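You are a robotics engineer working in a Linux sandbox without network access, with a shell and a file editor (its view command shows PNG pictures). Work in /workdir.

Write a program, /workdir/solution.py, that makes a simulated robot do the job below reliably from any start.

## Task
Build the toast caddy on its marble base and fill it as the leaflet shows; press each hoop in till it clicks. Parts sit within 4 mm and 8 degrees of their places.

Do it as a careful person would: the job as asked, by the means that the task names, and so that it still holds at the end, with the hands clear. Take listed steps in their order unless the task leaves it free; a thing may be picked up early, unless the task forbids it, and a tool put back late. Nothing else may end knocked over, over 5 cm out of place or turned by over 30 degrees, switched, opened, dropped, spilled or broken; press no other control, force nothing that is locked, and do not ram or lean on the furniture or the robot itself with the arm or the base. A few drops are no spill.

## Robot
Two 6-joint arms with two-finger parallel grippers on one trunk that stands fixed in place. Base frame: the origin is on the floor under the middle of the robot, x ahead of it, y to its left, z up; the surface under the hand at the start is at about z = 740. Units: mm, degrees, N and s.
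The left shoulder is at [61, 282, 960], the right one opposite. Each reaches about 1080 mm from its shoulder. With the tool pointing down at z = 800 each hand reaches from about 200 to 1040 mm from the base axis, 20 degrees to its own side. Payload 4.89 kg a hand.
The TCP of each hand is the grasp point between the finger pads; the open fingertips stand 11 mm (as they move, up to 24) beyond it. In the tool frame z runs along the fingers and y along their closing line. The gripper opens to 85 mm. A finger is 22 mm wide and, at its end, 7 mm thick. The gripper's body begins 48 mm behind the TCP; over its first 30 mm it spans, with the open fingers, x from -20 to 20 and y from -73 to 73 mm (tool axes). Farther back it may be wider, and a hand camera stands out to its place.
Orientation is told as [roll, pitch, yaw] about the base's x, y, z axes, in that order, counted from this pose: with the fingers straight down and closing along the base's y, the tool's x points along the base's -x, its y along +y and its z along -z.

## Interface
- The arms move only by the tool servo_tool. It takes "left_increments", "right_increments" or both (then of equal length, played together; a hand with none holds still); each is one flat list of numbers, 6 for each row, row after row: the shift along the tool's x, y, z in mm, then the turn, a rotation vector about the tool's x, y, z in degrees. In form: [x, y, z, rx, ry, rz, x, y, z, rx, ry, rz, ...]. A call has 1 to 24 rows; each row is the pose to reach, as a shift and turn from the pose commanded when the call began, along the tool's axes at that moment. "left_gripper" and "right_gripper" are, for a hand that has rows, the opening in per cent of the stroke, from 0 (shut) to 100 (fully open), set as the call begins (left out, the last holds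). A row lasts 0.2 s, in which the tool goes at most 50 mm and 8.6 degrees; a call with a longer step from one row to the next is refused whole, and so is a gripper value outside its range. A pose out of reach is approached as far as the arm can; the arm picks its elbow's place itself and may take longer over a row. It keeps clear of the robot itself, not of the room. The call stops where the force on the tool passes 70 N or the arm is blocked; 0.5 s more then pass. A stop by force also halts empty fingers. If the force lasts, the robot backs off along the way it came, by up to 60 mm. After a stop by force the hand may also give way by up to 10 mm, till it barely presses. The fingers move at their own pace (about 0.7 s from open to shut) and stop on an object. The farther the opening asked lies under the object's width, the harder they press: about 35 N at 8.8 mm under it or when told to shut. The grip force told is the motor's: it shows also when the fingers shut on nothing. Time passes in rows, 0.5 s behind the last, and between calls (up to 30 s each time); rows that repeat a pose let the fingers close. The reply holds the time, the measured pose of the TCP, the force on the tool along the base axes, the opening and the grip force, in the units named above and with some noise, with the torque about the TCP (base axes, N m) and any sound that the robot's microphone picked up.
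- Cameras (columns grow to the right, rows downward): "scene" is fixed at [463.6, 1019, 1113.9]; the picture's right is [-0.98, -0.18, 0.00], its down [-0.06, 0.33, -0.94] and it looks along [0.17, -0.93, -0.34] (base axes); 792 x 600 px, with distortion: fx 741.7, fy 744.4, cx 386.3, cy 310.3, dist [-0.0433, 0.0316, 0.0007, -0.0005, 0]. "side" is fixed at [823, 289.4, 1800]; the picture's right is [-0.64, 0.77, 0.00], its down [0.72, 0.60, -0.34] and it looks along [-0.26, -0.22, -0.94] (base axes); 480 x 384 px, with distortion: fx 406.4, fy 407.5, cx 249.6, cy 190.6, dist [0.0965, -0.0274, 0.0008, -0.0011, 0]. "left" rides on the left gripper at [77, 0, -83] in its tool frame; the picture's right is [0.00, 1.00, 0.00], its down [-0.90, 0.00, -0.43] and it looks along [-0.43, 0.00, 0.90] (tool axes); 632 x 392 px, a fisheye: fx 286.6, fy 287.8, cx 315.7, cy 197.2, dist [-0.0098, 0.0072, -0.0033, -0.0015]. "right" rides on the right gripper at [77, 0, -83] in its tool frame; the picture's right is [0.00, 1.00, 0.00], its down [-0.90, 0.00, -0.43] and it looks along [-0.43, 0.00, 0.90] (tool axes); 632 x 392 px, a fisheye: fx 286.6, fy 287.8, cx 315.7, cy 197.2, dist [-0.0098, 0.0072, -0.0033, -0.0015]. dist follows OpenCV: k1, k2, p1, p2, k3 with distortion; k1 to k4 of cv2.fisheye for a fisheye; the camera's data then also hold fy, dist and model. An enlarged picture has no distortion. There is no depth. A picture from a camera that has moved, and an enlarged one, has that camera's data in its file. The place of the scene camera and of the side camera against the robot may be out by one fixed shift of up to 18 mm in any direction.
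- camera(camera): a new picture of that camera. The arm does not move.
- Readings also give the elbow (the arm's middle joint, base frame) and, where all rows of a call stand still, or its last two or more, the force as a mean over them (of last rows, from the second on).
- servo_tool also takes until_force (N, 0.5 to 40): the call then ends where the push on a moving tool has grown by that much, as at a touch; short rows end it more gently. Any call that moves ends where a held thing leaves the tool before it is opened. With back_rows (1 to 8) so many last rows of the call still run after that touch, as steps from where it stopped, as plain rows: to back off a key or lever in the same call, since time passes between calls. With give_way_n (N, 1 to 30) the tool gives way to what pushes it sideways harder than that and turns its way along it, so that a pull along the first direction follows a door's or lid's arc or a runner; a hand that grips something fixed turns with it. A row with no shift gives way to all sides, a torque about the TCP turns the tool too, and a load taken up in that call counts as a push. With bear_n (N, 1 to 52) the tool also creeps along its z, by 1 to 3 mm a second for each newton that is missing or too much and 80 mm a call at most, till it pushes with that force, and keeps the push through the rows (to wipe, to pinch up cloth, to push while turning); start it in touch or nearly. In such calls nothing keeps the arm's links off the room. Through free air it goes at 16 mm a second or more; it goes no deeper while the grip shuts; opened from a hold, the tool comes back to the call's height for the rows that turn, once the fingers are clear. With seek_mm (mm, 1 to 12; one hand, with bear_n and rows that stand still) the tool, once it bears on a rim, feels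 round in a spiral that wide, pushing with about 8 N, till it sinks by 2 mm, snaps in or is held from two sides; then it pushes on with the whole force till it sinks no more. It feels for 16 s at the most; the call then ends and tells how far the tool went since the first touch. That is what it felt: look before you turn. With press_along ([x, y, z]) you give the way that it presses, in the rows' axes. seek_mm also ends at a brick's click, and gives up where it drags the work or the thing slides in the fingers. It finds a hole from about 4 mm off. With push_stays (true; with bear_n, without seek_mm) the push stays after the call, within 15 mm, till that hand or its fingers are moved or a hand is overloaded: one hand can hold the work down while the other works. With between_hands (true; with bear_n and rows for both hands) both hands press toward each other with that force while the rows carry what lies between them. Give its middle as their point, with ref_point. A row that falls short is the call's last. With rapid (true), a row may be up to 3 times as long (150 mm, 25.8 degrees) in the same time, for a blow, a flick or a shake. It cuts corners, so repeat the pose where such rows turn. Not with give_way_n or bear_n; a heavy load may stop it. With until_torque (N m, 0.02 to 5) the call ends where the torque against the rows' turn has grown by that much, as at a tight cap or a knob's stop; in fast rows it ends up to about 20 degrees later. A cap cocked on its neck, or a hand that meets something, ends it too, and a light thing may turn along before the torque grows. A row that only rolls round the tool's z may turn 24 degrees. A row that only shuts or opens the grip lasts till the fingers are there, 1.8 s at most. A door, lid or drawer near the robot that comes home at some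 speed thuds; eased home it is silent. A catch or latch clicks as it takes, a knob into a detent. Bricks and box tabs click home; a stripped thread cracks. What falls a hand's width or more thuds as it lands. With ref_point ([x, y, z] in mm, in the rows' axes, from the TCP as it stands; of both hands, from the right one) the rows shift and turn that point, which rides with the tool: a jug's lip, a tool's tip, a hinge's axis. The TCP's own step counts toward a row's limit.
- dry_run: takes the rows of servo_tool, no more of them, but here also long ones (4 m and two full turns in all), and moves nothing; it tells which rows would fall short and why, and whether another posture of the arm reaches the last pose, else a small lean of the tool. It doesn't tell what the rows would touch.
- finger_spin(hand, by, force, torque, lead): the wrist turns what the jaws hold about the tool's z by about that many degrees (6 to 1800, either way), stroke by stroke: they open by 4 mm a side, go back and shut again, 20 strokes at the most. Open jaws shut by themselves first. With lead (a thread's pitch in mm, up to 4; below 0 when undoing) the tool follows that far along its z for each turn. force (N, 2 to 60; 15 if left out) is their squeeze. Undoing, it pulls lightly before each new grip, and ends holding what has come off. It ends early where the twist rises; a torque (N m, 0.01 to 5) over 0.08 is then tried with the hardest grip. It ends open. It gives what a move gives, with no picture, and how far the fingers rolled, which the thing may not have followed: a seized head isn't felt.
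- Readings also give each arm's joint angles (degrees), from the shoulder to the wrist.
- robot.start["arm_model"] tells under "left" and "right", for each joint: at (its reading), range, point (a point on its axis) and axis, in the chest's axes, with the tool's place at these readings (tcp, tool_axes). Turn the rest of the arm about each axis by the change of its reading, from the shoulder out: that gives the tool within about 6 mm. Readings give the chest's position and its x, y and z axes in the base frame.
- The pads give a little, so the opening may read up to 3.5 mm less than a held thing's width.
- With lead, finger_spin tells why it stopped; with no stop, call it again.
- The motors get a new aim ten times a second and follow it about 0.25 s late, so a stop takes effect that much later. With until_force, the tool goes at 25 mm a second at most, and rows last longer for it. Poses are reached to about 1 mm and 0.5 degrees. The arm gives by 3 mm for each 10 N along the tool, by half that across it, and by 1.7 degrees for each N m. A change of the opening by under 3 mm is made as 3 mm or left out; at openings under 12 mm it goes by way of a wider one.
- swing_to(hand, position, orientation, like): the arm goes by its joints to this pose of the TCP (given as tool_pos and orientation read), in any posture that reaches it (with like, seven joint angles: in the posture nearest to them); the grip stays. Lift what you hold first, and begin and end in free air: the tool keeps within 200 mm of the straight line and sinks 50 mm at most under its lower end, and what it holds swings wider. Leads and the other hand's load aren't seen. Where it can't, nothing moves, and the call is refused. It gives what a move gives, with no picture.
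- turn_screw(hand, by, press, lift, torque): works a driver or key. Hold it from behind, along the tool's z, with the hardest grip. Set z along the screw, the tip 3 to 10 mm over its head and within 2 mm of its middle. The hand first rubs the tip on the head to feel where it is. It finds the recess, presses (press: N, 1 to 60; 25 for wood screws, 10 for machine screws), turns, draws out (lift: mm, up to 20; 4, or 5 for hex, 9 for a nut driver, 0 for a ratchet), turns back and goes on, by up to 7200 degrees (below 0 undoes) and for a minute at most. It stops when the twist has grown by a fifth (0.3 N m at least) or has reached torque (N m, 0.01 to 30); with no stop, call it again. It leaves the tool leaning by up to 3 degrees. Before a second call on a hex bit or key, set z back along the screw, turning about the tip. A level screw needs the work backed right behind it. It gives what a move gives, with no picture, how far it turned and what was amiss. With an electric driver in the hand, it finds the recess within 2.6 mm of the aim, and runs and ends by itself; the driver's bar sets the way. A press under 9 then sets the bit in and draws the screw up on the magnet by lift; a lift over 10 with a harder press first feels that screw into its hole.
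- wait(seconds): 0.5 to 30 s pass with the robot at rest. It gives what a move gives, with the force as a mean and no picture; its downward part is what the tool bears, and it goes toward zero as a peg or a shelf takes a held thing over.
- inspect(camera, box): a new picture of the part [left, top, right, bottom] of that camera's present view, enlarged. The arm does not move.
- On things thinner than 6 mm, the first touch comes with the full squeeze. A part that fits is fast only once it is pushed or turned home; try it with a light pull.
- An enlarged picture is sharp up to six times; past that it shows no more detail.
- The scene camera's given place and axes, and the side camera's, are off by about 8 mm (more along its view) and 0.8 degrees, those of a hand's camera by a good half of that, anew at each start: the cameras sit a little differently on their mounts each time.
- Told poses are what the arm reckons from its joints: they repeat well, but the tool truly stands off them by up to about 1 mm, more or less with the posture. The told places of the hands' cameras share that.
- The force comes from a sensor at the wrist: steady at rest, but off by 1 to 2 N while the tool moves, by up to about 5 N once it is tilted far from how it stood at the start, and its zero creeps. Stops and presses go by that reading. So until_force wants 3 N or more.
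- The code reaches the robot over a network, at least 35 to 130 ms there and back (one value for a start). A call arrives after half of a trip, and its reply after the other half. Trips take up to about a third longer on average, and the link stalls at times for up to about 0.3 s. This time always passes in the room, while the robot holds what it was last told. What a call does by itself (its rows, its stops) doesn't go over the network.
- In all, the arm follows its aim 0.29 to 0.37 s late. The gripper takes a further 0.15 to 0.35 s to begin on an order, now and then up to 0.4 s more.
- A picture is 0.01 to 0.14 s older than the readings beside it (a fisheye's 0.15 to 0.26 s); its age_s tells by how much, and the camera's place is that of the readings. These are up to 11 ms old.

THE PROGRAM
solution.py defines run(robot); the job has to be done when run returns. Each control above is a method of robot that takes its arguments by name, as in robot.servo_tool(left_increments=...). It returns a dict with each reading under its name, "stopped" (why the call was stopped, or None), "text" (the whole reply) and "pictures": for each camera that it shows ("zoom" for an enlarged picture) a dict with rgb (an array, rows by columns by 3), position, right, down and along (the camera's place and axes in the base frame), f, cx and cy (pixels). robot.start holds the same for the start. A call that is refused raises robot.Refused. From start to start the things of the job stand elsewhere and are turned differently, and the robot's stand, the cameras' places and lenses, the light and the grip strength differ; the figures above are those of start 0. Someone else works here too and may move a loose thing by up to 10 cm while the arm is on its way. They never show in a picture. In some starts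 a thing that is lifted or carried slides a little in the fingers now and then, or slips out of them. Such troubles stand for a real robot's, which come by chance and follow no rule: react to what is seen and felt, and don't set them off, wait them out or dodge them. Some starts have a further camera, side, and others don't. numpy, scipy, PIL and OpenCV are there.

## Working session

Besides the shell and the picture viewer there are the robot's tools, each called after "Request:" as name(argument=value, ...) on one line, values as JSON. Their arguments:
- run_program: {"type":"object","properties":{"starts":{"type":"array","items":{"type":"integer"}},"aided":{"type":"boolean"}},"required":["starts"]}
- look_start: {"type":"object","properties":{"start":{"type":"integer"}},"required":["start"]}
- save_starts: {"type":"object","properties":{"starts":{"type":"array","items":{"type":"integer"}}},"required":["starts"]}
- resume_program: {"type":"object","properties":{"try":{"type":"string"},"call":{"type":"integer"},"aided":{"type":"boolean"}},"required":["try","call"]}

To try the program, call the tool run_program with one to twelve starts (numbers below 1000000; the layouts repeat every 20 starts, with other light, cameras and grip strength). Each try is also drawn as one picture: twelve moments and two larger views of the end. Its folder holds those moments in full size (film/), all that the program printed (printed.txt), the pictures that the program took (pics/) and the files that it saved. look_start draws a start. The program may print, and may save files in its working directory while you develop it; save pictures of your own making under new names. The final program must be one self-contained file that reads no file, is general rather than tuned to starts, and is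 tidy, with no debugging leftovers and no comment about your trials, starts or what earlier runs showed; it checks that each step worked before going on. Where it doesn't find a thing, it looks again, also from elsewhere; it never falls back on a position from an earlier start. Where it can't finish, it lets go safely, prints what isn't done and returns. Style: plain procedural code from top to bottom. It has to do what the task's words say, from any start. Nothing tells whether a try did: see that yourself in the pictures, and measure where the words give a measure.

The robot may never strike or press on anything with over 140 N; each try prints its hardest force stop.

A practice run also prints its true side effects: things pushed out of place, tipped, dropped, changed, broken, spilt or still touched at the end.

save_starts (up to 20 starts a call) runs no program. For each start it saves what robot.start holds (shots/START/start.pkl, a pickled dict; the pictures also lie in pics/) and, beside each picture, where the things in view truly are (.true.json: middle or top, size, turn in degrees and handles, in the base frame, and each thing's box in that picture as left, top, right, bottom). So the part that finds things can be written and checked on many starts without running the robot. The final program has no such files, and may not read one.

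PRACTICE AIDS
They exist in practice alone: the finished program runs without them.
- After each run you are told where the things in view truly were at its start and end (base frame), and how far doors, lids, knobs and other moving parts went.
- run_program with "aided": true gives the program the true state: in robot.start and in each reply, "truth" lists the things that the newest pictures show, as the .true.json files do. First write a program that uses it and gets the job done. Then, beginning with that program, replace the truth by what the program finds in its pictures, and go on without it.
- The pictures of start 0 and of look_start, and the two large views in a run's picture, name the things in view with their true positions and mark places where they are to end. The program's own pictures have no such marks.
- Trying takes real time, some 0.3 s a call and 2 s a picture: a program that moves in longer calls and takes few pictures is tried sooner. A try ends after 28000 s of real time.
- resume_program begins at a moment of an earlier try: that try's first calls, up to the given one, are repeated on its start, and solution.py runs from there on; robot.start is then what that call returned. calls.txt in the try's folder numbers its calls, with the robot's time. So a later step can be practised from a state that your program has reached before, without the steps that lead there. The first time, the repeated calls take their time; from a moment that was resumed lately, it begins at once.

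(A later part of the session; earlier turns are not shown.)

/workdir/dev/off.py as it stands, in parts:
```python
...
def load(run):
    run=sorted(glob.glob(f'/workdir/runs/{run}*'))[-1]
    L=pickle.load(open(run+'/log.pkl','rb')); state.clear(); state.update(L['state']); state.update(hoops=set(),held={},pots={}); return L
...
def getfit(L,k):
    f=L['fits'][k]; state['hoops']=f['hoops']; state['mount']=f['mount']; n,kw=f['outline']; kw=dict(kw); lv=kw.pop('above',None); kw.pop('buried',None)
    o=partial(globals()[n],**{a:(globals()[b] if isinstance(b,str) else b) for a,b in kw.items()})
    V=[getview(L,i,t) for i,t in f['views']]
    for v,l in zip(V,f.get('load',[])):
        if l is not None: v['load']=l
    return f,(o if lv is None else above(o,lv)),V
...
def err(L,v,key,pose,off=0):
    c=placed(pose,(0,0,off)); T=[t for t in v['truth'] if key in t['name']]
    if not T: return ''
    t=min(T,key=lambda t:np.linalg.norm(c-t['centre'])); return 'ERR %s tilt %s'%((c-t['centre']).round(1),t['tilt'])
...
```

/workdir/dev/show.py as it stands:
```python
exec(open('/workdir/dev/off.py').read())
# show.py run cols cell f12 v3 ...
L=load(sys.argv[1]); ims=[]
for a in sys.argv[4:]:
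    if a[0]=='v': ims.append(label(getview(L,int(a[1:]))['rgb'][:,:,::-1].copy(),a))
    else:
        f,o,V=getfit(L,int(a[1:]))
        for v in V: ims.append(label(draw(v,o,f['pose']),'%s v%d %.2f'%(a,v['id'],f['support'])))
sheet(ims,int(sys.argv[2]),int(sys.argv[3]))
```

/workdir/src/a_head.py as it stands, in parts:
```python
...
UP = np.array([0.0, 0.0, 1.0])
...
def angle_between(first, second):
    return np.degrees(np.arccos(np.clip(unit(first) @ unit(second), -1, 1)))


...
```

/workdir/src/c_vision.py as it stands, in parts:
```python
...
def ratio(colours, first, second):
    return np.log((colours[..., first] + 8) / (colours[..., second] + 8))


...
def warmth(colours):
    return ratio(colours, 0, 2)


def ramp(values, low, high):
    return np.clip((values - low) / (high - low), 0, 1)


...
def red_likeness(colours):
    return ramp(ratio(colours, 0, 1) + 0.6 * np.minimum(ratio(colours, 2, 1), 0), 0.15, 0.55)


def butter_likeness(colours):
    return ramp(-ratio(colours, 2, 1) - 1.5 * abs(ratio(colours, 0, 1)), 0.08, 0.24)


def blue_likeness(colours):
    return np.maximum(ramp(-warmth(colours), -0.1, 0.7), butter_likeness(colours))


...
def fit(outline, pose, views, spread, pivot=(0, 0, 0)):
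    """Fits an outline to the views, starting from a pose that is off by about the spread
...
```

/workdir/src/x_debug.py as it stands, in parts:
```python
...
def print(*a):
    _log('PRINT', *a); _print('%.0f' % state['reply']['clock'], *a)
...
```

```bash
cd /workdir && for s in 0 1 4 9; do echo == $s; awk '/> hand_over/{c++} c>=1' runs/010_start$s/log.txt | cut -c1-200 | head -12; done; grep -v "^   " summ.txt >/dev/null; grep -E "^---|pot" summ.txt | cut -c1-100 | awk '/^---/{printf "\n%s: ", $2; next} {printf "%s %s %s %s yaw %s tilt %s | ", $1,$4,$5,$6,$10,$11}'
```

```text
== 0
 478.7 #290 > hand_over ['left']
 480.9 #291   servo left 7 {} [507.4, 415.3, 906.1] [-0.2, -3.3, -3.0] F [-0.9, 0.3, -2.0] w 43.7 34.6  
 484.8 #292   servo left 16 {} [518.8, 2.3, 915.6] [0.1, -45.1, -90.0] F [1.0, 0.6, -1.0] w 43.7 34.3  
 488.6 #293   servo right 18 {'right_gripper': 77.6} [521.0, 26.5, 889.9] [0.8, 41.6, -80.0] F [-2.1, -9.8, -5.0] w 73.6 3.8 n the other arm); the commanded pose is now the measured one 
 488.6 #293 PRINT jam pot: stopped in row 17 (left hand): the force on the tool passed its limit at 114 N (the readings are from after the stop) (hand on the other arm); the commanded pose is now the 
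 488.6 #293 > recover []
 488.6 #293 > install ['jam pot']
 488.6 #293 > put_in ['left', 'jam pot']
 492.2 #294   servo right 21 {'right_gripper': 100.0} [541.0, -41.4, 915.9] [-4.0, -6.7, -18.6] F [1.2, -0.3, 0.1] w 86.0 0.9 n the other arm); the commanded pose is now the measured one 
 492.2 #294 PRINT jam pot: stopped in row 15 (right hand): the force on the tool passed its limit at 73 N (the readings are from after the stop) (hand on the other arm); the commanded pose is now the 
 492.2 #294 > recover []
 492.2 #294 > install ['jam pot']
== 1
 265.4 #166 > hand_over ['left']
 267.5 #167   servo left 7 {} [777.1, 110.7, 905.2] [0.2, -2.7, -89.2] F [-0.3, -0.2, -1.4] w 43.7 34.5  
 271.1 #168   servo left 15 {} [639.4, 51.6, 910.1] [0.2, 23.2, 6.9] F [-0.5, 0.2, -0.5] w 43.7 34.4  
 274.7 #169   servo left 14 {} [519.9, 1.5, 913.6] [-0.3, 45.1, 90.0] F [-3.1, 0.2, -1.1] w 43.7 34.4  
 278.4 #170   servo right 18 {'right_gripper': 77.6} [518.5, 1.2, 896.2] [-0.5, 38.0, -78.0] F [-1.4, -4.4, -1.2] w 71.0 0.5 n the other arm); the commanded pose is now the measured one 
 278.4 #170 PRINT jam pot: stopped in row 16 (right hand): the force on the tool passed its limit at 84 N (the readings are from after the stop) (hand on the other arm); the commanded pose is now the 
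 278.4 #170 > recover []
 278.4 #170 > install ['jam pot']
 278.4 #170 > put_in ['left', 'jam pot']
 283.3 #171   servo right 21 {'right_gripper': 100.0} [525.3, -166.4, 921.7] [-0.4, -32.5, 27.7] F [-0.3, -0.1, 0.8] w 84.6 0.0  
 286.6 #172   servo left 13 {} [589.9, -46.4, 912.9] [-0.3, -26.1, 43.1] F [5.1, 3.6, 6.8] w 44.1 34.1  
 286.6 #172 Traceback (most recent call last):
== 4
 310.9 #191 > hand_over ['left']
 313.0 #192   servo left 7 {} [511.3, 172.6, 906.3] [0.2, -1.9, -0.2] F [0.0, -0.3, -1.4] w 43.6 27.0  
 317.1 #193   servo left 17 {} [520.8, 1.8, 915.1] [0.1, -45.2, -90.0] F [2.8, 0.9, 0.9] w 43.6 26.7  
 320.9 #194   servo right 18 {'right_gripper': 77.6} [519.0, 27.7, 895.3] [-0.1, 40.5, -82.4] F [-0.1, -5.0, 3.3] w 73.2 0.1 n the other arm); the commanded pose is now the measured one 
 320.9 #194 PRINT jam pot: stopped in row 17 (left hand): the force on the tool passed its limit at 84 N (the readings are from after the stop) (hand on the other arm); the commanded pose is now the m
 320.9 #194 > recover []
 320.9 #194 > install ['jam pot']
 320.9 #194 > put_in ['left', 'jam pot']
 326.0 #195   servo right 22 {'right_gripper': 100.0} [544.8, -175.3, 914.2] [-0.7, -32.5, 36.4] F [0.7, -0.6, -0.1] w 85.2 0.0  
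 330.3 #196   servo left 18 {} [594.4, -26.6, 907.3] [-0.1, 25.1, 8.4] F [1.7, -0.3, -1.0] w 44.0 27.6  
 335.3 #197   servo left 18 {} [653.1, -71.9, 923.5] [0.1, 85.8, 95.9] F [5.4, 2.3, 1.7] w 44.0 26.6 mething outside); the commanded pose is now the measured one 
 335.3 #197 PRINT jam pot: stopped in row 18 (left hand): the arm was blocked (forearm on something outside); the commanded pose is now the measured one
== 9
 231.7 #141 > hand_over ['left']
 233.8 #142   servo left 7 {} [454.9, 405.0, 907.0] [0.1, -4.1, -3.1] F [-0.3, -1.1, -1.5] w 43.5 31.4  
 237.8 #143   servo left 16 {} [522.8, 1.7, 916.0] [0.2, -45.1, -89.8] F [0.1, -0.1, -0.7] w 43.5 31.2  
 241.7 #144   servo right 18 {'right_gripper': 77.6} [520.8, 37.9, 898.7] [0.9, 41.4, -84.0] F [-0.3, -4.3, 3.1] w 72.4 0.1 n the other arm); the commanded pose is now the measured one 
 241.7 #144 PRINT butter pot: stopped in row 17 (left hand): the force on the tool passed its limit at 106 N (the readings are from after the stop) (hand on the other arm); the commanded pose is now t
 241.7 #144 > recover []
 241.7 #144 > install ['butter pot']
 241.7 #144 > put_in ['left', 'butter pot']
 243.7 #145   servo right 19 {'right_gripper': 100.0} [512.3, 34.7, 909.7] [-0.5, 20.1, -65.4] F [-3.8, -6.2, 7.7] w 82.1 0.1 n the other arm); the commanded pose is now the measured one 
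 243.7 #145 PRINT butter pot: stopped in row 8 (left hand): the force on the tool passed its limit at 83 N (the readings are from after the stop) (hand on the other arm); the commanded pose is now the
 243.7 #145 > recover []
 245.1 #146   servo left 3 {} [526.5, 50.1, 905.4] [-2.9, -45.6, -79.1] F [4.0, 3.6, -11.5] w 43.5 30.7  

0: blue [599.0, 571.0, 762.0] yaw -144.0 tilt 0 | red [499.0, 416.0, 762.0] yaw -93.0 tilt 90 | 
1: blue [775.0, 313.0, 772.0] yaw 8.0 tilt 0 | red [776.0, 102.0, 762.0] yaw 2.0 tilt 90 | 
2: blue [687.0, 360.0, 772.0] yaw 22.0 tilt 0 | red [539.0, 416.0, 767.0] yaw -171.0 tilt 19 | 
3: blue [640.0, 258.0, 772.0] yaw 98.0 tilt 0 | red [675.0, 174.0, 767.0] yaw -171.0 tilt 16 | 
4: blue [529.0, 255.0, 768.0] yaw 83.0 tilt 22 | red [501.0, 173.0, 762.0] yaw 91.0 tilt 90 | 
5: blue [603.0, 404.0, 767.0] yaw 153.0 tilt 18 | red [533.0, -30.0, 762.0] yaw 81.0 tilt 0 | 
6: blue [705.0, 413.0, 772.0] yaw 85.0 tilt 0 | red [697.0, 245.0, 772.0] yaw 61.0 tilt 0 | 
7: blue [600.0, 519.0, 762.0] yaw -23.0 tilt 0 | red [720.0, 389.0, 772.0] yaw 104.0 tilt 0 | 
8: blue [463.0, 535.0, 772.0] yaw 177.0 tilt 0 | red [465.0, 259.0, 762.0] yaw -28.0 tilt 0 | 
9: blue [446.0, 405.0, 762.0] yaw -95.0 tilt 90 | red [759.0, 23.0, 762.0] yaw 3.0 tilt 0 | 
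10: blue [866.0, 533.0, 772.0] yaw -25.0 tilt 0 | red [607.0, 172.0, 762.0] yaw -102.0 tilt 0 | 
11: blue [775.0, 452.0, 772.0] yaw -146.0 tilt 0 | red [555.0, 106.0, 762.0] yaw -89.0 tilt 0 | 
12: blue [451.0, 26.0, 762.0] yaw 129.0 tilt 0 | red [631.0, 96.0, 772.0] yaw -161.0 tilt 0 | 
13: blue [769.0, 391.0, 772.0] yaw 87.0 tilt 0 | red [853.0, 375.0, 768.0] yaw -51.0 tilt 21 | 
14: blue [805.0, 240.0, 772.0] yaw -145.0 tilt 0 | red [795.0, 456.0, 772.0] yaw -157.0 tilt 0 | 
15: blue [851.0, 145.0, 762.0] yaw -79.0 tilt 0 | red [567.0, 354.0, 768.0] yaw 168.0 tilt 21 | 
16: blue [744.0, 506.0, 772.0] yaw 43.0 tilt 0 | red [665.0, 581.0, 767.0] yaw 67.0 tilt 19 | 
17: blue [715.0, 149.0, 762.0] yaw 5.0 tilt 90 | red [729.0, 424.0, 772.0] yaw 32.0 tilt 0 | 
18: blue [736.0, 150.0, 762.0] yaw -88.0 tilt 0 | red [650.0, 543.0, 767.0] yaw -86.0 tilt 17 | 
19: blue [716.0, 261.0, 772.0] yaw 38.0 tilt 0 | red [685.0, -159.0, 762.0] yaw 77.0 tilt 0 | 
```

View /workdir/runs/010_start4/film.png

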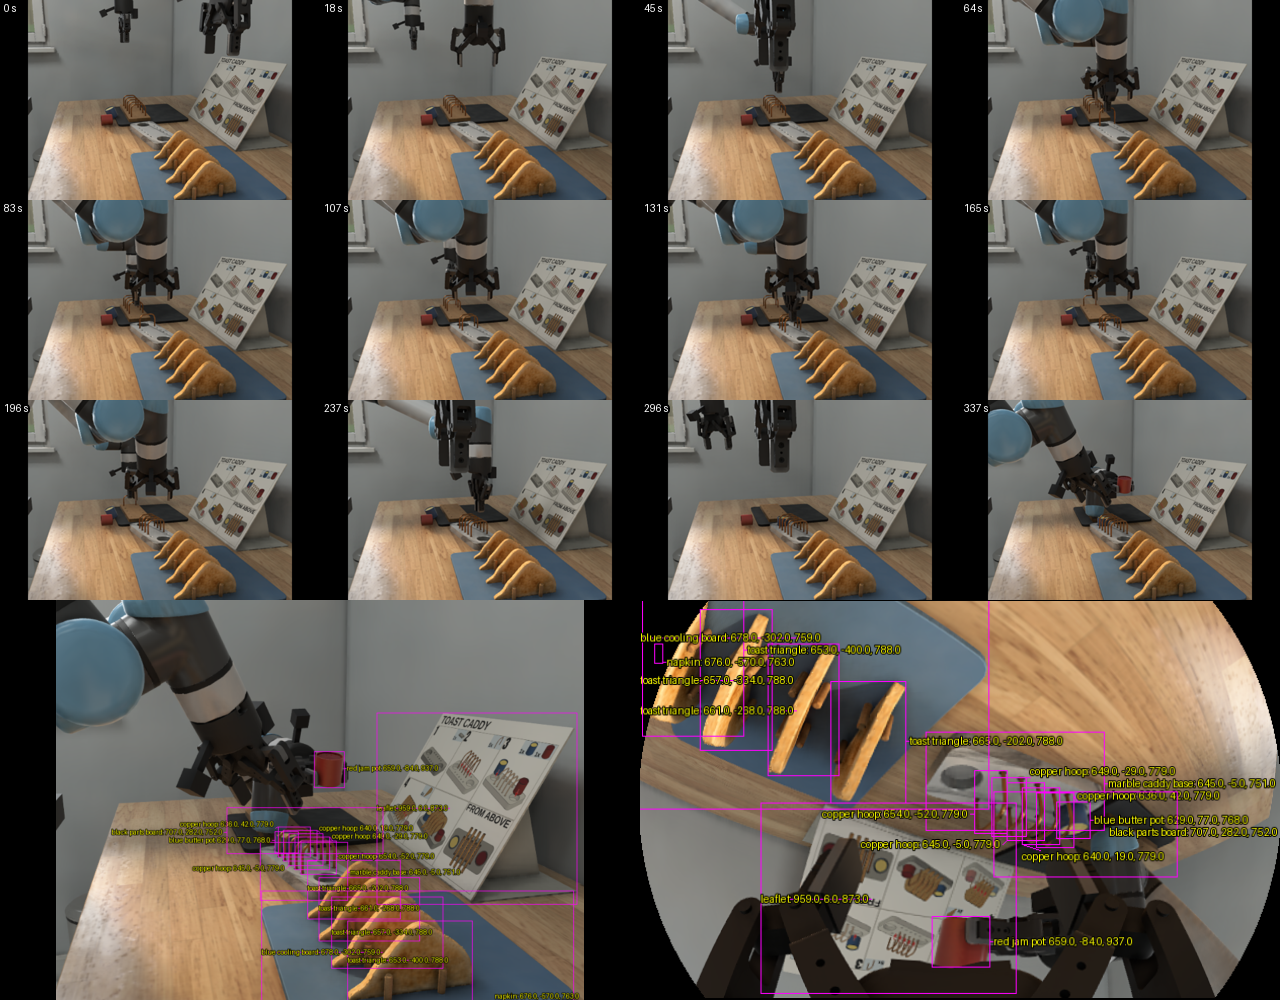

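```bash
cd /workdir && grep -l "left the tool" runs/*/log.txt; grep -B2 "left the tool" runs/*/log.txt | cut -c1-190; awk '/> install \[.butter/{c++} c==1' runs/010_start0/log.txt | cut -c1-200 | head -40
```

```text
runs/010_start1/log.txt
runs/010_start4/log.txt
runs/010_start1/log.txt- 180.2 #115   servo left 9 {'until_force': 12} [622.4, 395.8, 858.1] [-0.1, -0.2, 2.1] F [0.4, -0.3, -1.2] w 4.7 31.1  
runs/010_start1/log.txt- 180.2 #115 > put_in ['left', 'hoop 5']
runs/010_start1/log.txt: 181.5 #116   servo left 5 {} [622.3, 395.8, 923.2] [-0.1, -0.3, 2.1] F [-0.3, -0.2, -1.3] w 0.0 26.0 ng left the tool; the commanded pose is now the measured one 
--
runs/010_start4/log.txt- 144.6 #90 FIT48 pick hoop_outline [33] sup 0.90 [633.8, 334.1, 749.7] [-0.6, -0.0, -0.4] delta [0.0, -0.0, -0.0] [-0.2, 0.0, -0.6] ERR [-0.2, -0.5, -0.1] true yaw 0.
runs/010_start4/log.txt- 146.3 #91   servo left 1 {'left_gripper': 0.0} [633.5, 334.2, 825.4] [-0.5, 0.1, 0.3] F [0.4, 0.0, -0.2] w 4.8 23.3  
runs/010_start4/log.txt: 148.3 #92   servo left 9 {'until_force': 12} [632.8, 334.3, 857.1] [-0.5, 0.0, 0.3] F [-0.1, 0.1, -0.5] w 0.0 20.8 ng left the tool; the commanded pose is now the me
--
runs/010_start4/log.txt- 193.9 #122 FIT68 pick hoop_outline [42] sup 0.91 [633.8, 384.5, 749.7] [-0.2, -0.1, -0.2] delta [-0.0, 0.2, -0.0] [-0.1, -0.0, -0.3] ERR [-0.2, -0.4, -0.1] true yaw 
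runs/010_start4/log.txt- 195.5 #123   servo left 1 {'left_gripper': 0.0} [634.0, 384.3, 825.5] [0.1, -0.1, 0.3] F [-1.2, -0.2, 2.0] w 4.8 23.8  
runs/010_start4/log.txt: 197.9 #124   servo left 9 {'until_force': 12} [634.2, 384.0, 857.3] [0.1, -0.1, 0.3] F [0.1, -0.1, -0.7] w 0.0 20.8 ng left the tool; the commanded pose is now the m
 213.9 #134 > install ['butter pot']
 213.9 #134 > fetch ['butter pot']
 217.9 #135   servo right 15 {} [480.0, -500.1, 1040.3] [0.0, -0.1, 0.1] F [0.6, -0.3, 0.4] w 85.1 0.0  
 219.3 #136   servo left 3 {} [664.1, 47.5, 872.0] [-0.8, -0.2, -4.3] F [-0.6, 0.2, -0.7] w 14.0 0.1  
 222.0 #137   servo left 10 {'left_gripper': 100.0} [500.6, 220.7, 1050.1] [-0.2, 0.1, 0.1] F [-0.4, 0.5, 0.0] w 85.1 0.1  
 222.0 #138 > examine_pot ['left', 'butter pot']
 225.6 #139   servo left 14 {'left_gripper': 100.0} [500.3, 661.1, 1051.7] [0.2, -6.7, -45.2] F [-0.7, 0.0, 0.2] w 85.1 0.2  
 229.5 #141   servo left 15 {'left_gripper': 100.0} [493.9, 471.9, 1050.0] [0.2, -6.8, 44.9] F [-1.1, 1.1, -0.2] w 85.1 0.1  
 229.5 #142 FIT70 examine_pot pot_outline [47, 48] sup 0.55 [599.8, 571.3, 761.1] [2.4, -3.5, -0.0] delta [-0.1, 0.2, -0.5] [0.7, -0.2, 0.0] ERR [0.8, 0.3, -0.9] true yaw -144.0 tilt 0
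 232.2 #143   servo left 9 {'left_gripper': 100.0} [430.2, 399.4, 1050.4] [-0.2, 0.1, 0.1] F [-0.5, 0.7, -0.4] w 85.1 0.1  
 235.4 #145   servo left 12 {'left_gripper': 100.0} [430.5, 20.1, 1050.3] [-0.2, 0.1, 0.1] F [-0.9, 0.6, -0.4] w 85.1 0.0  
 235.4 #146 > examine_pot ['left', 'butter pot']
 238.3 #147   servo left 11 {'left_gripper': 100.0} [688.8, -212.3, 1050.5] [0.1, -7.1, -44.5] F [-0.7, 0.6, 0.3] w 85.1 0.0  
 239.3 #149   servo left 15 {'left_gripper': 100.0} [688.1, -214.2, 1048.6] [0.0, -7.1, -42.7] F [-0.6, 0.9, 0.0] w 85.1 0.1  
 243.4 #151   servo left 16 {'left_gripper': 100.0} [620.2, 329.7, 1050.6] [-0.2, -0.1, -0.2] F [-0.8, 0.2, 0.0] w 85.1 0.1  
 243.4 #152 > examine_pot ['left', 'butter pot']
 246.6 #153   servo left 12 {'left_gripper': 100.0} [509.2, -30.6, 1047.9] [0.5, -6.7, -44.9] F [-0.6, 0.9, -0.2] w 85.1 0.0  
 250.5 #155   servo left 15 {'left_gripper': 100.0} [501.5, -218.4, 1050.9] [0.1, -6.7, 45.1] F [-1.7, 1.0, -0.2] w 85.1 0.1  
 253.4 #157   servo left 10 {'left_gripper': 100.0} [620.3, 59.8, 1049.6] [-0.2, 0.0, -0.1] F [-1.0, 0.2, 0.0] w 85.1 0.1  
 256.0 #159   servo left 9 {'left_gripper': 100.0} [519.9, -180.2, 1049.5] [0.0, 0.0, 0.0] F [-0.6, 0.8, -0.3] w 85.1 0.1  
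 260.9 #161   servo left 20 {} [481.4, 500.4, 1037.7] [-0.1, 0.0, -0.1] F [-0.9, -0.2, -0.3] w 85.1 0.0  
 263.6 #162   servo right 10 {'right_gripper': 100.0} [500.2, -219.7, 1049.7] [0.0, -0.1, 0.1] F [-0.2, -0.7, 0.3] w 85.1 0.1  
 265.8 #164   servo right 7 {'right_gripper': 100.0} [429.9, -400.2, 1050.2] [0.0, -0.1, 0.1] F [0.0, -0.3, 0.3] w 85.1 0.1  
 269.0 #166   servo right 12 {'right_gripper': 100.0} [430.1, -19.0, 1049.5] [0.0, -0.1, 0.1] F [0.6, -0.7, 0.5] w 85.1 0.1  
 272.3 #168   servo right 12 {'right_gripper': 100.0} [620.1, -331.6, 1049.8] [0.0, -0.1, 0.1] F [0.1, -0.8, 0.0] w 85.1 0.1  
 274.9 #170   servo right 9 {'right_gripper': 100.0} [620.2, -59.7, 1049.7] [0.0, -0.1, 0.1] F [0.0, -0.9, 0.5] w 85.1 0.1  
 277.6 #172   servo right 9 {'right_gripper': 100.0} [520.5, 180.4, 1049.8] [0.0, -0.1, 0.1] F [0.6, -0.7, 0.1] w 85.1 0.0  
 277.6 #173 PRINT butter pot: the butter pot is not to be seen
 277.6 #173 > recover []
```

```bash
cd /workdir && python3 dev/show.py 010_start0 3 520 f70 v46 v51 v52 v55; sed -n 148,151p runs/010_start0/calls.txt | cut -c1-400
```

```text
148 238.4 s inspect
149 239.3 s servo_tool
150 239.4 s inspect
151 243.4 s servo_tool
```

View /workdir/v/a.png

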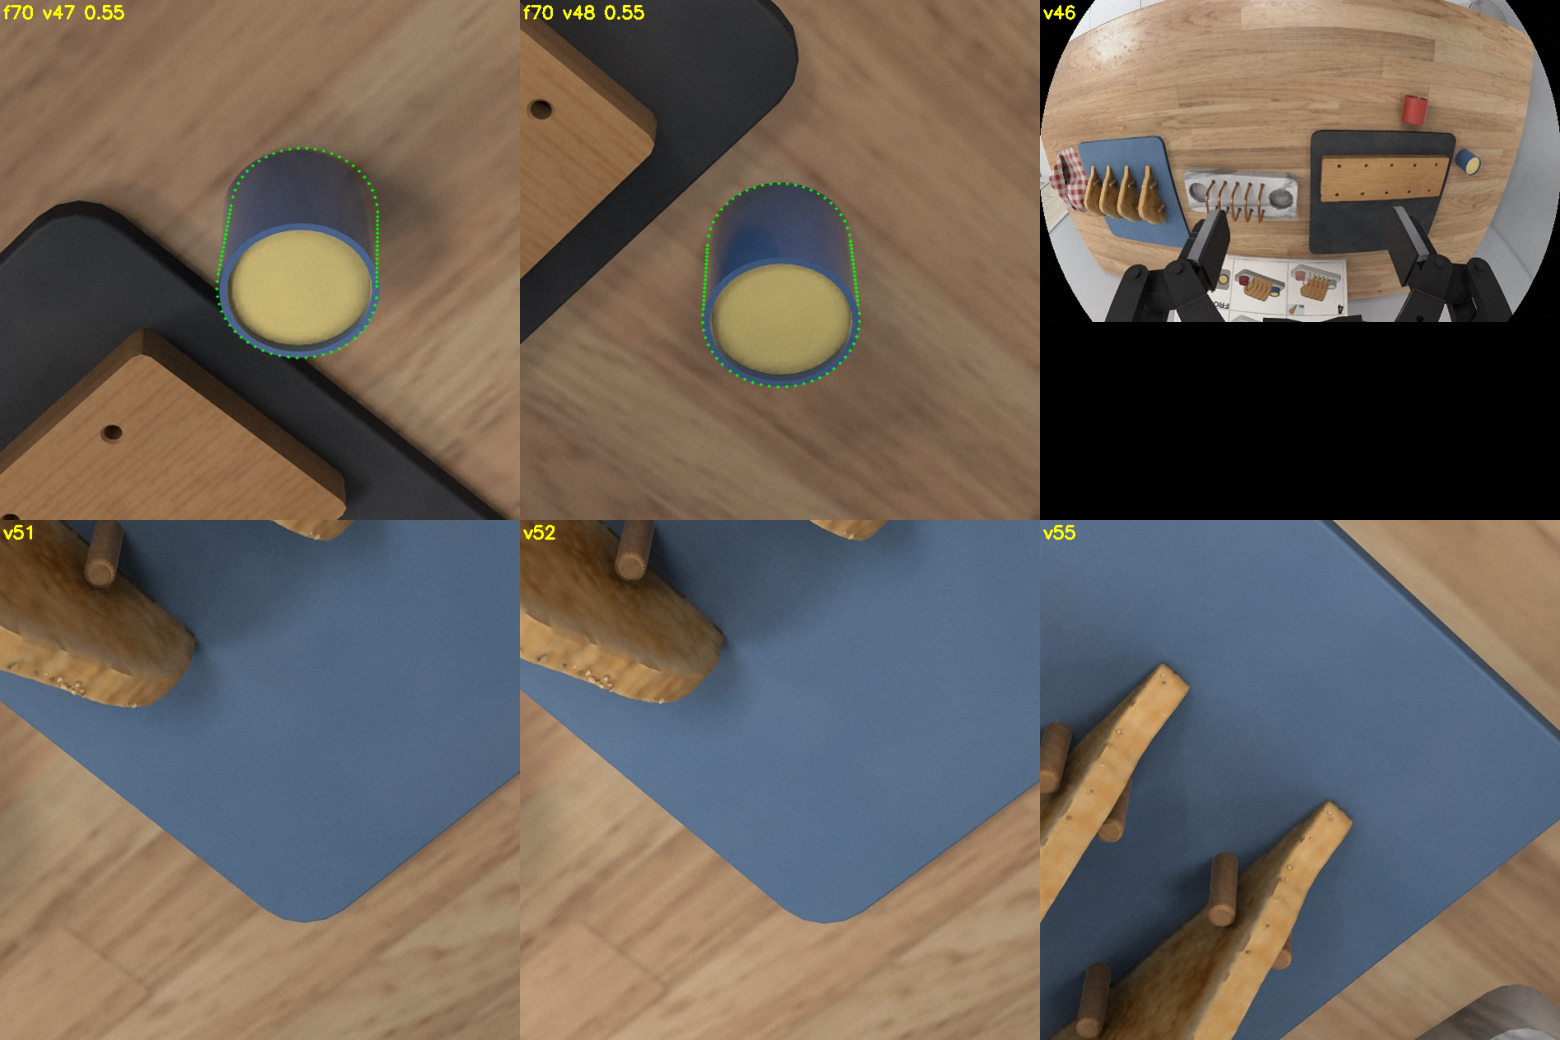

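```bash
cd /workdir && python3 - <<'E'
import re
p='src/c_vision.py'; s=open(p).read()
s=s.replace('''def ramp(values, low, high):
    return np.clip((values - low) / (high - low), 0, 1)
''','''def ramp(values, low, high, floor=0.0):
    return np.clip((values - low) / (high - low), floor, 1)
''')
s=s.replace('''    return ramp(ratio(colours, 0, 1) + 0.6 * np.minimum(ratio(colours, 2, 1), 0), 0.15, 0.55)''','''    return ramp(ratio(colours, 0, 1) + 0.6 * np.minimum(ratio(colours, 2, 1), 0), 0.15, 0.55, -0.3)''')
s=s.replace('''    return ramp(-ratio(colours, 2, 1) - 1.5 * abs(ratio(colours, 0, 1)), 0.08, 0.24)''','''    return ramp(-ratio(colours, 2, 1) - 1.5 * abs(ratio(colours, 0, 1)), 0.08, 0.24, -0.6)''')
s=s.replace('''np.maximum(ramp(-warmth(colours), -0.1, 0.7), butter_likeness(colours))''','''np.maximum(ramp(-warmth(colours), -0.1, 0.7, -0.6), butter_likeness(colours))''')
open(p,'w').write(s)
E
cat > dev/potfits.py <<'E'
exec(open('/workdir/dev/off.py').read())
for run in sorted(glob.glob('/workdir/runs/*/log.pkl')):
    run=run.split('/')[-2]
    try: L=load(run)
    except Exception as e: continue
    for k,f in enumerate(L.get('fits',[])):
        if f['outline'][0]=='pot_outline':
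            try:
                f,o,V=getfit(L,k)
                p,s=fit(o,f['guess'],V,f['spread'],f['pivot'])
                print(run,k,f['by'],f['outline'][1]['likeness'][:4],'old %.2f new %.2f'%(f['support'],s),err(L,V[0],'pot',f['pose']),'->',err(L,V[0],'pot',p),'%.1f'%angle_between(p[1][:,2],UP))
            except Exception as e: print(run,k,'EXC',e)
E
python3 dev/potfits.py
```

```text
008_start3 58 examine_pot blue old 1.00 new 1.00 ERR [ 0.7 -0.2  0.4] tilt 0 -> ERR [ 0.7 -0.2  0.4] tilt 0 0.4
008_start3 59 pick blue old 1.00 new 1.00 ERR [ 1.2  1.2 -0.1] tilt 0 -> ERR [ 1.2  1.2 -0.1] tilt 0 1.3
008_start3 61 measure_in_hand blue old 0.81 new 0.77 ERR [ 0.3 -2.  -0.4] tilt 1 -> ERR [ 0.2 -1.1 -0.4] tilt 1 1.5
008_start3 62 check_seat blue old 0.75 new 0.75 ERR [ 0.5 -2.4 -1.9] tilt 0 -> ERR [ 0.5 -2.4 -1.9] tilt 0 5.0
008_start3 63 examine_pot red_ old 0.86 new 0.93 ERR [ 0.5  0.1 -0.7] tilt 16 -> ERR [ 0.4  0.  -0.5] tilt 16 16.2
008_start3 64 pick red_ old 0.92 new 0.99 ERR [ 0.7  1.7 -0.8] tilt 16 -> ERR [ 0.5  1.6 -0.8] tilt 16 16.6
008_start3 66 measure_in_hand red_ old 0.56 new 0.86 ERR [-0.7  2.1 -1.5] tilt 2 -> ERR [-0.4  0.7 -0. ] tilt 2 3.2
008_start3 68 measure_in_hand red_ old 0.52 new 0.85 ERR [ 0.1  1.6 -2.2] tilt 3 -> ERR [ 0.1  1.8 -2.1] tilt 3 2.8
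008_start3 70 measure_in_hand red_ old 0.57 new 0.89 ERR [-0.6  2.9 -2.5] tilt 3 -> ERR [-0.5  2.7 -1.5] tilt 3 3.2
008_start3 72 measure_in_hand red_ old 0.54 new 0.85 ERR [-0.3  2.9 -2.7] tilt 2 -> ERR [-0.2  2.7 -1.7] tilt 2 2.3
010_start0 70 examine_pot blue old 0.55 new 0.89 ERR [ 0.8  0.3 -0.9] tilt 0 -> ERR [ 0.3 -0.4 -0.5] tilt 0 1.7
010_start0 71 examine_pot blue old 0.36 new 0.65 ERR [-0.2 -2.7  1.8] tilt 0 -> ERR [ 1.2 -1.6  0.1] tilt 0 10.1
010_start0 72 examine_pot blue old 0.54 new 0.89 ERR [ 0.6  0.2 -0.7] tilt 0 -> ERR [ 0.2 -0.5 -0.3] tilt 0 1.7
010_start0 73 examine_pot blue old 0.49 new 0.88 ERR [ 0.6 -0.5 -0.4] tilt 0 -> ERR [ 0.3 -0.2 -0.1] tilt 0 2.3
010_start0 74 examine_pot red_ old 0.80 new 0.87 ERR [-0.7 -0.1 -0.7] tilt 90 -> ERR [-0.9  0.1 -0.3] tilt 90 86.3
010_start0 76 pick red_ old 0.68 new 0.77 ERR [-0.6  0.4 -2. ] tilt 90 -> ERR [-0.6  0.4 -1.7] tilt 90 93.3
010_start1 81 examine_pot blue old 1.00 new 1.00 ERR [ 0.9 -0.3  0.4] tilt 0 -> ERR [ 0.9 -0.3  0.5] tilt 0 0.4
010_start1 83 pick blue old 0.99 new 0.99 ERR [ 0.4 -0.6  0.3] tilt 0 -> ERR [ 0.4 -0.6  0.3] tilt 0 0.7
010_start1 87 measure_in_hand blue old 0.66 new 0.73 ERR [ 1.2 -1.  -0.5] tilt 1 -> ERR [ 1.  -1.1 -0.7] tilt 1 0.1
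010_start1 90 check_seat blue old 0.92 new 0.94 ERR [ 0.4 -0.7 -0.9] tilt 0 -> ERR [-0.  -0.5 -1. ] tilt 0 1.7
010_start1 91 examine_pot red_ old 0.71 new 0.83 ERR [-0.1 -1.4 -1.4] tilt 90 -> ERR [ 0.1 -1.3 -1.3] tilt 90 87.4
010_start1 93 pick red_ old 0.46 new 0.54 ERR [ 1.6 -1.4 -0.8] tilt 90 -> ERR [ 0.5 -1.4 -2.2] tilt 90 87.7
010_start4 83 examine_pot blue old 0.70 new 0.88 ERR [ 0.1 -0.1 -0.4] tilt 21 -> ERR [-0.1 -0.   0.2] tilt 21 20.7
010_start4 85 pick blue old 0.74 new 0.84 ERR [-0.4 -0.5 -0.5] tilt 21 -> ERR [-0.1 -0.5 -0.4] tilt 21 20.7
010_start4 89 measure_in_hand blue old 0.63 new 0.73 ERR [ 0.1 -0.8 -0.4] tilt 0 -> ERR [-0.  -0.4  0.1] tilt 0 0.5
010_start4 92 check_seat blue old 0.87 new 0.92 ERR [-0.2 -0.3 -0.8] tilt 0 -> ERR [ 0.1 -0.1 -0.6] tilt 0 0.9
010_start4 93 examine_pot red_ old 0.84 new 0.89 ERR [ 0.6 -0.6 -0.8] tilt 90 -> ERR [ 0.6 -0.5 -0.7] tilt 90 88.2
010_start4 95 pick red_ old 0.77 new 0.85 ERR [ 0.7 -0.6 -1.8] tilt 90 -> ERR [ 0.7 -0.6 -1.7] tilt 90 91.9
010_start9 70 examine_pot blue old 0.55 new 0.96 ERR [ 0.3  0.3 -1.9] tilt 90 -> ERR [-0.8  0.6  0.1] tilt 90 86.1
010_start9 72 pick blue old 0.67 new 0.66 ERR [ 0.3 -0.3 -2. ] tilt 90 -> ERR [ 0.2 -0.3 -1.9] tilt 90 93.8
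```

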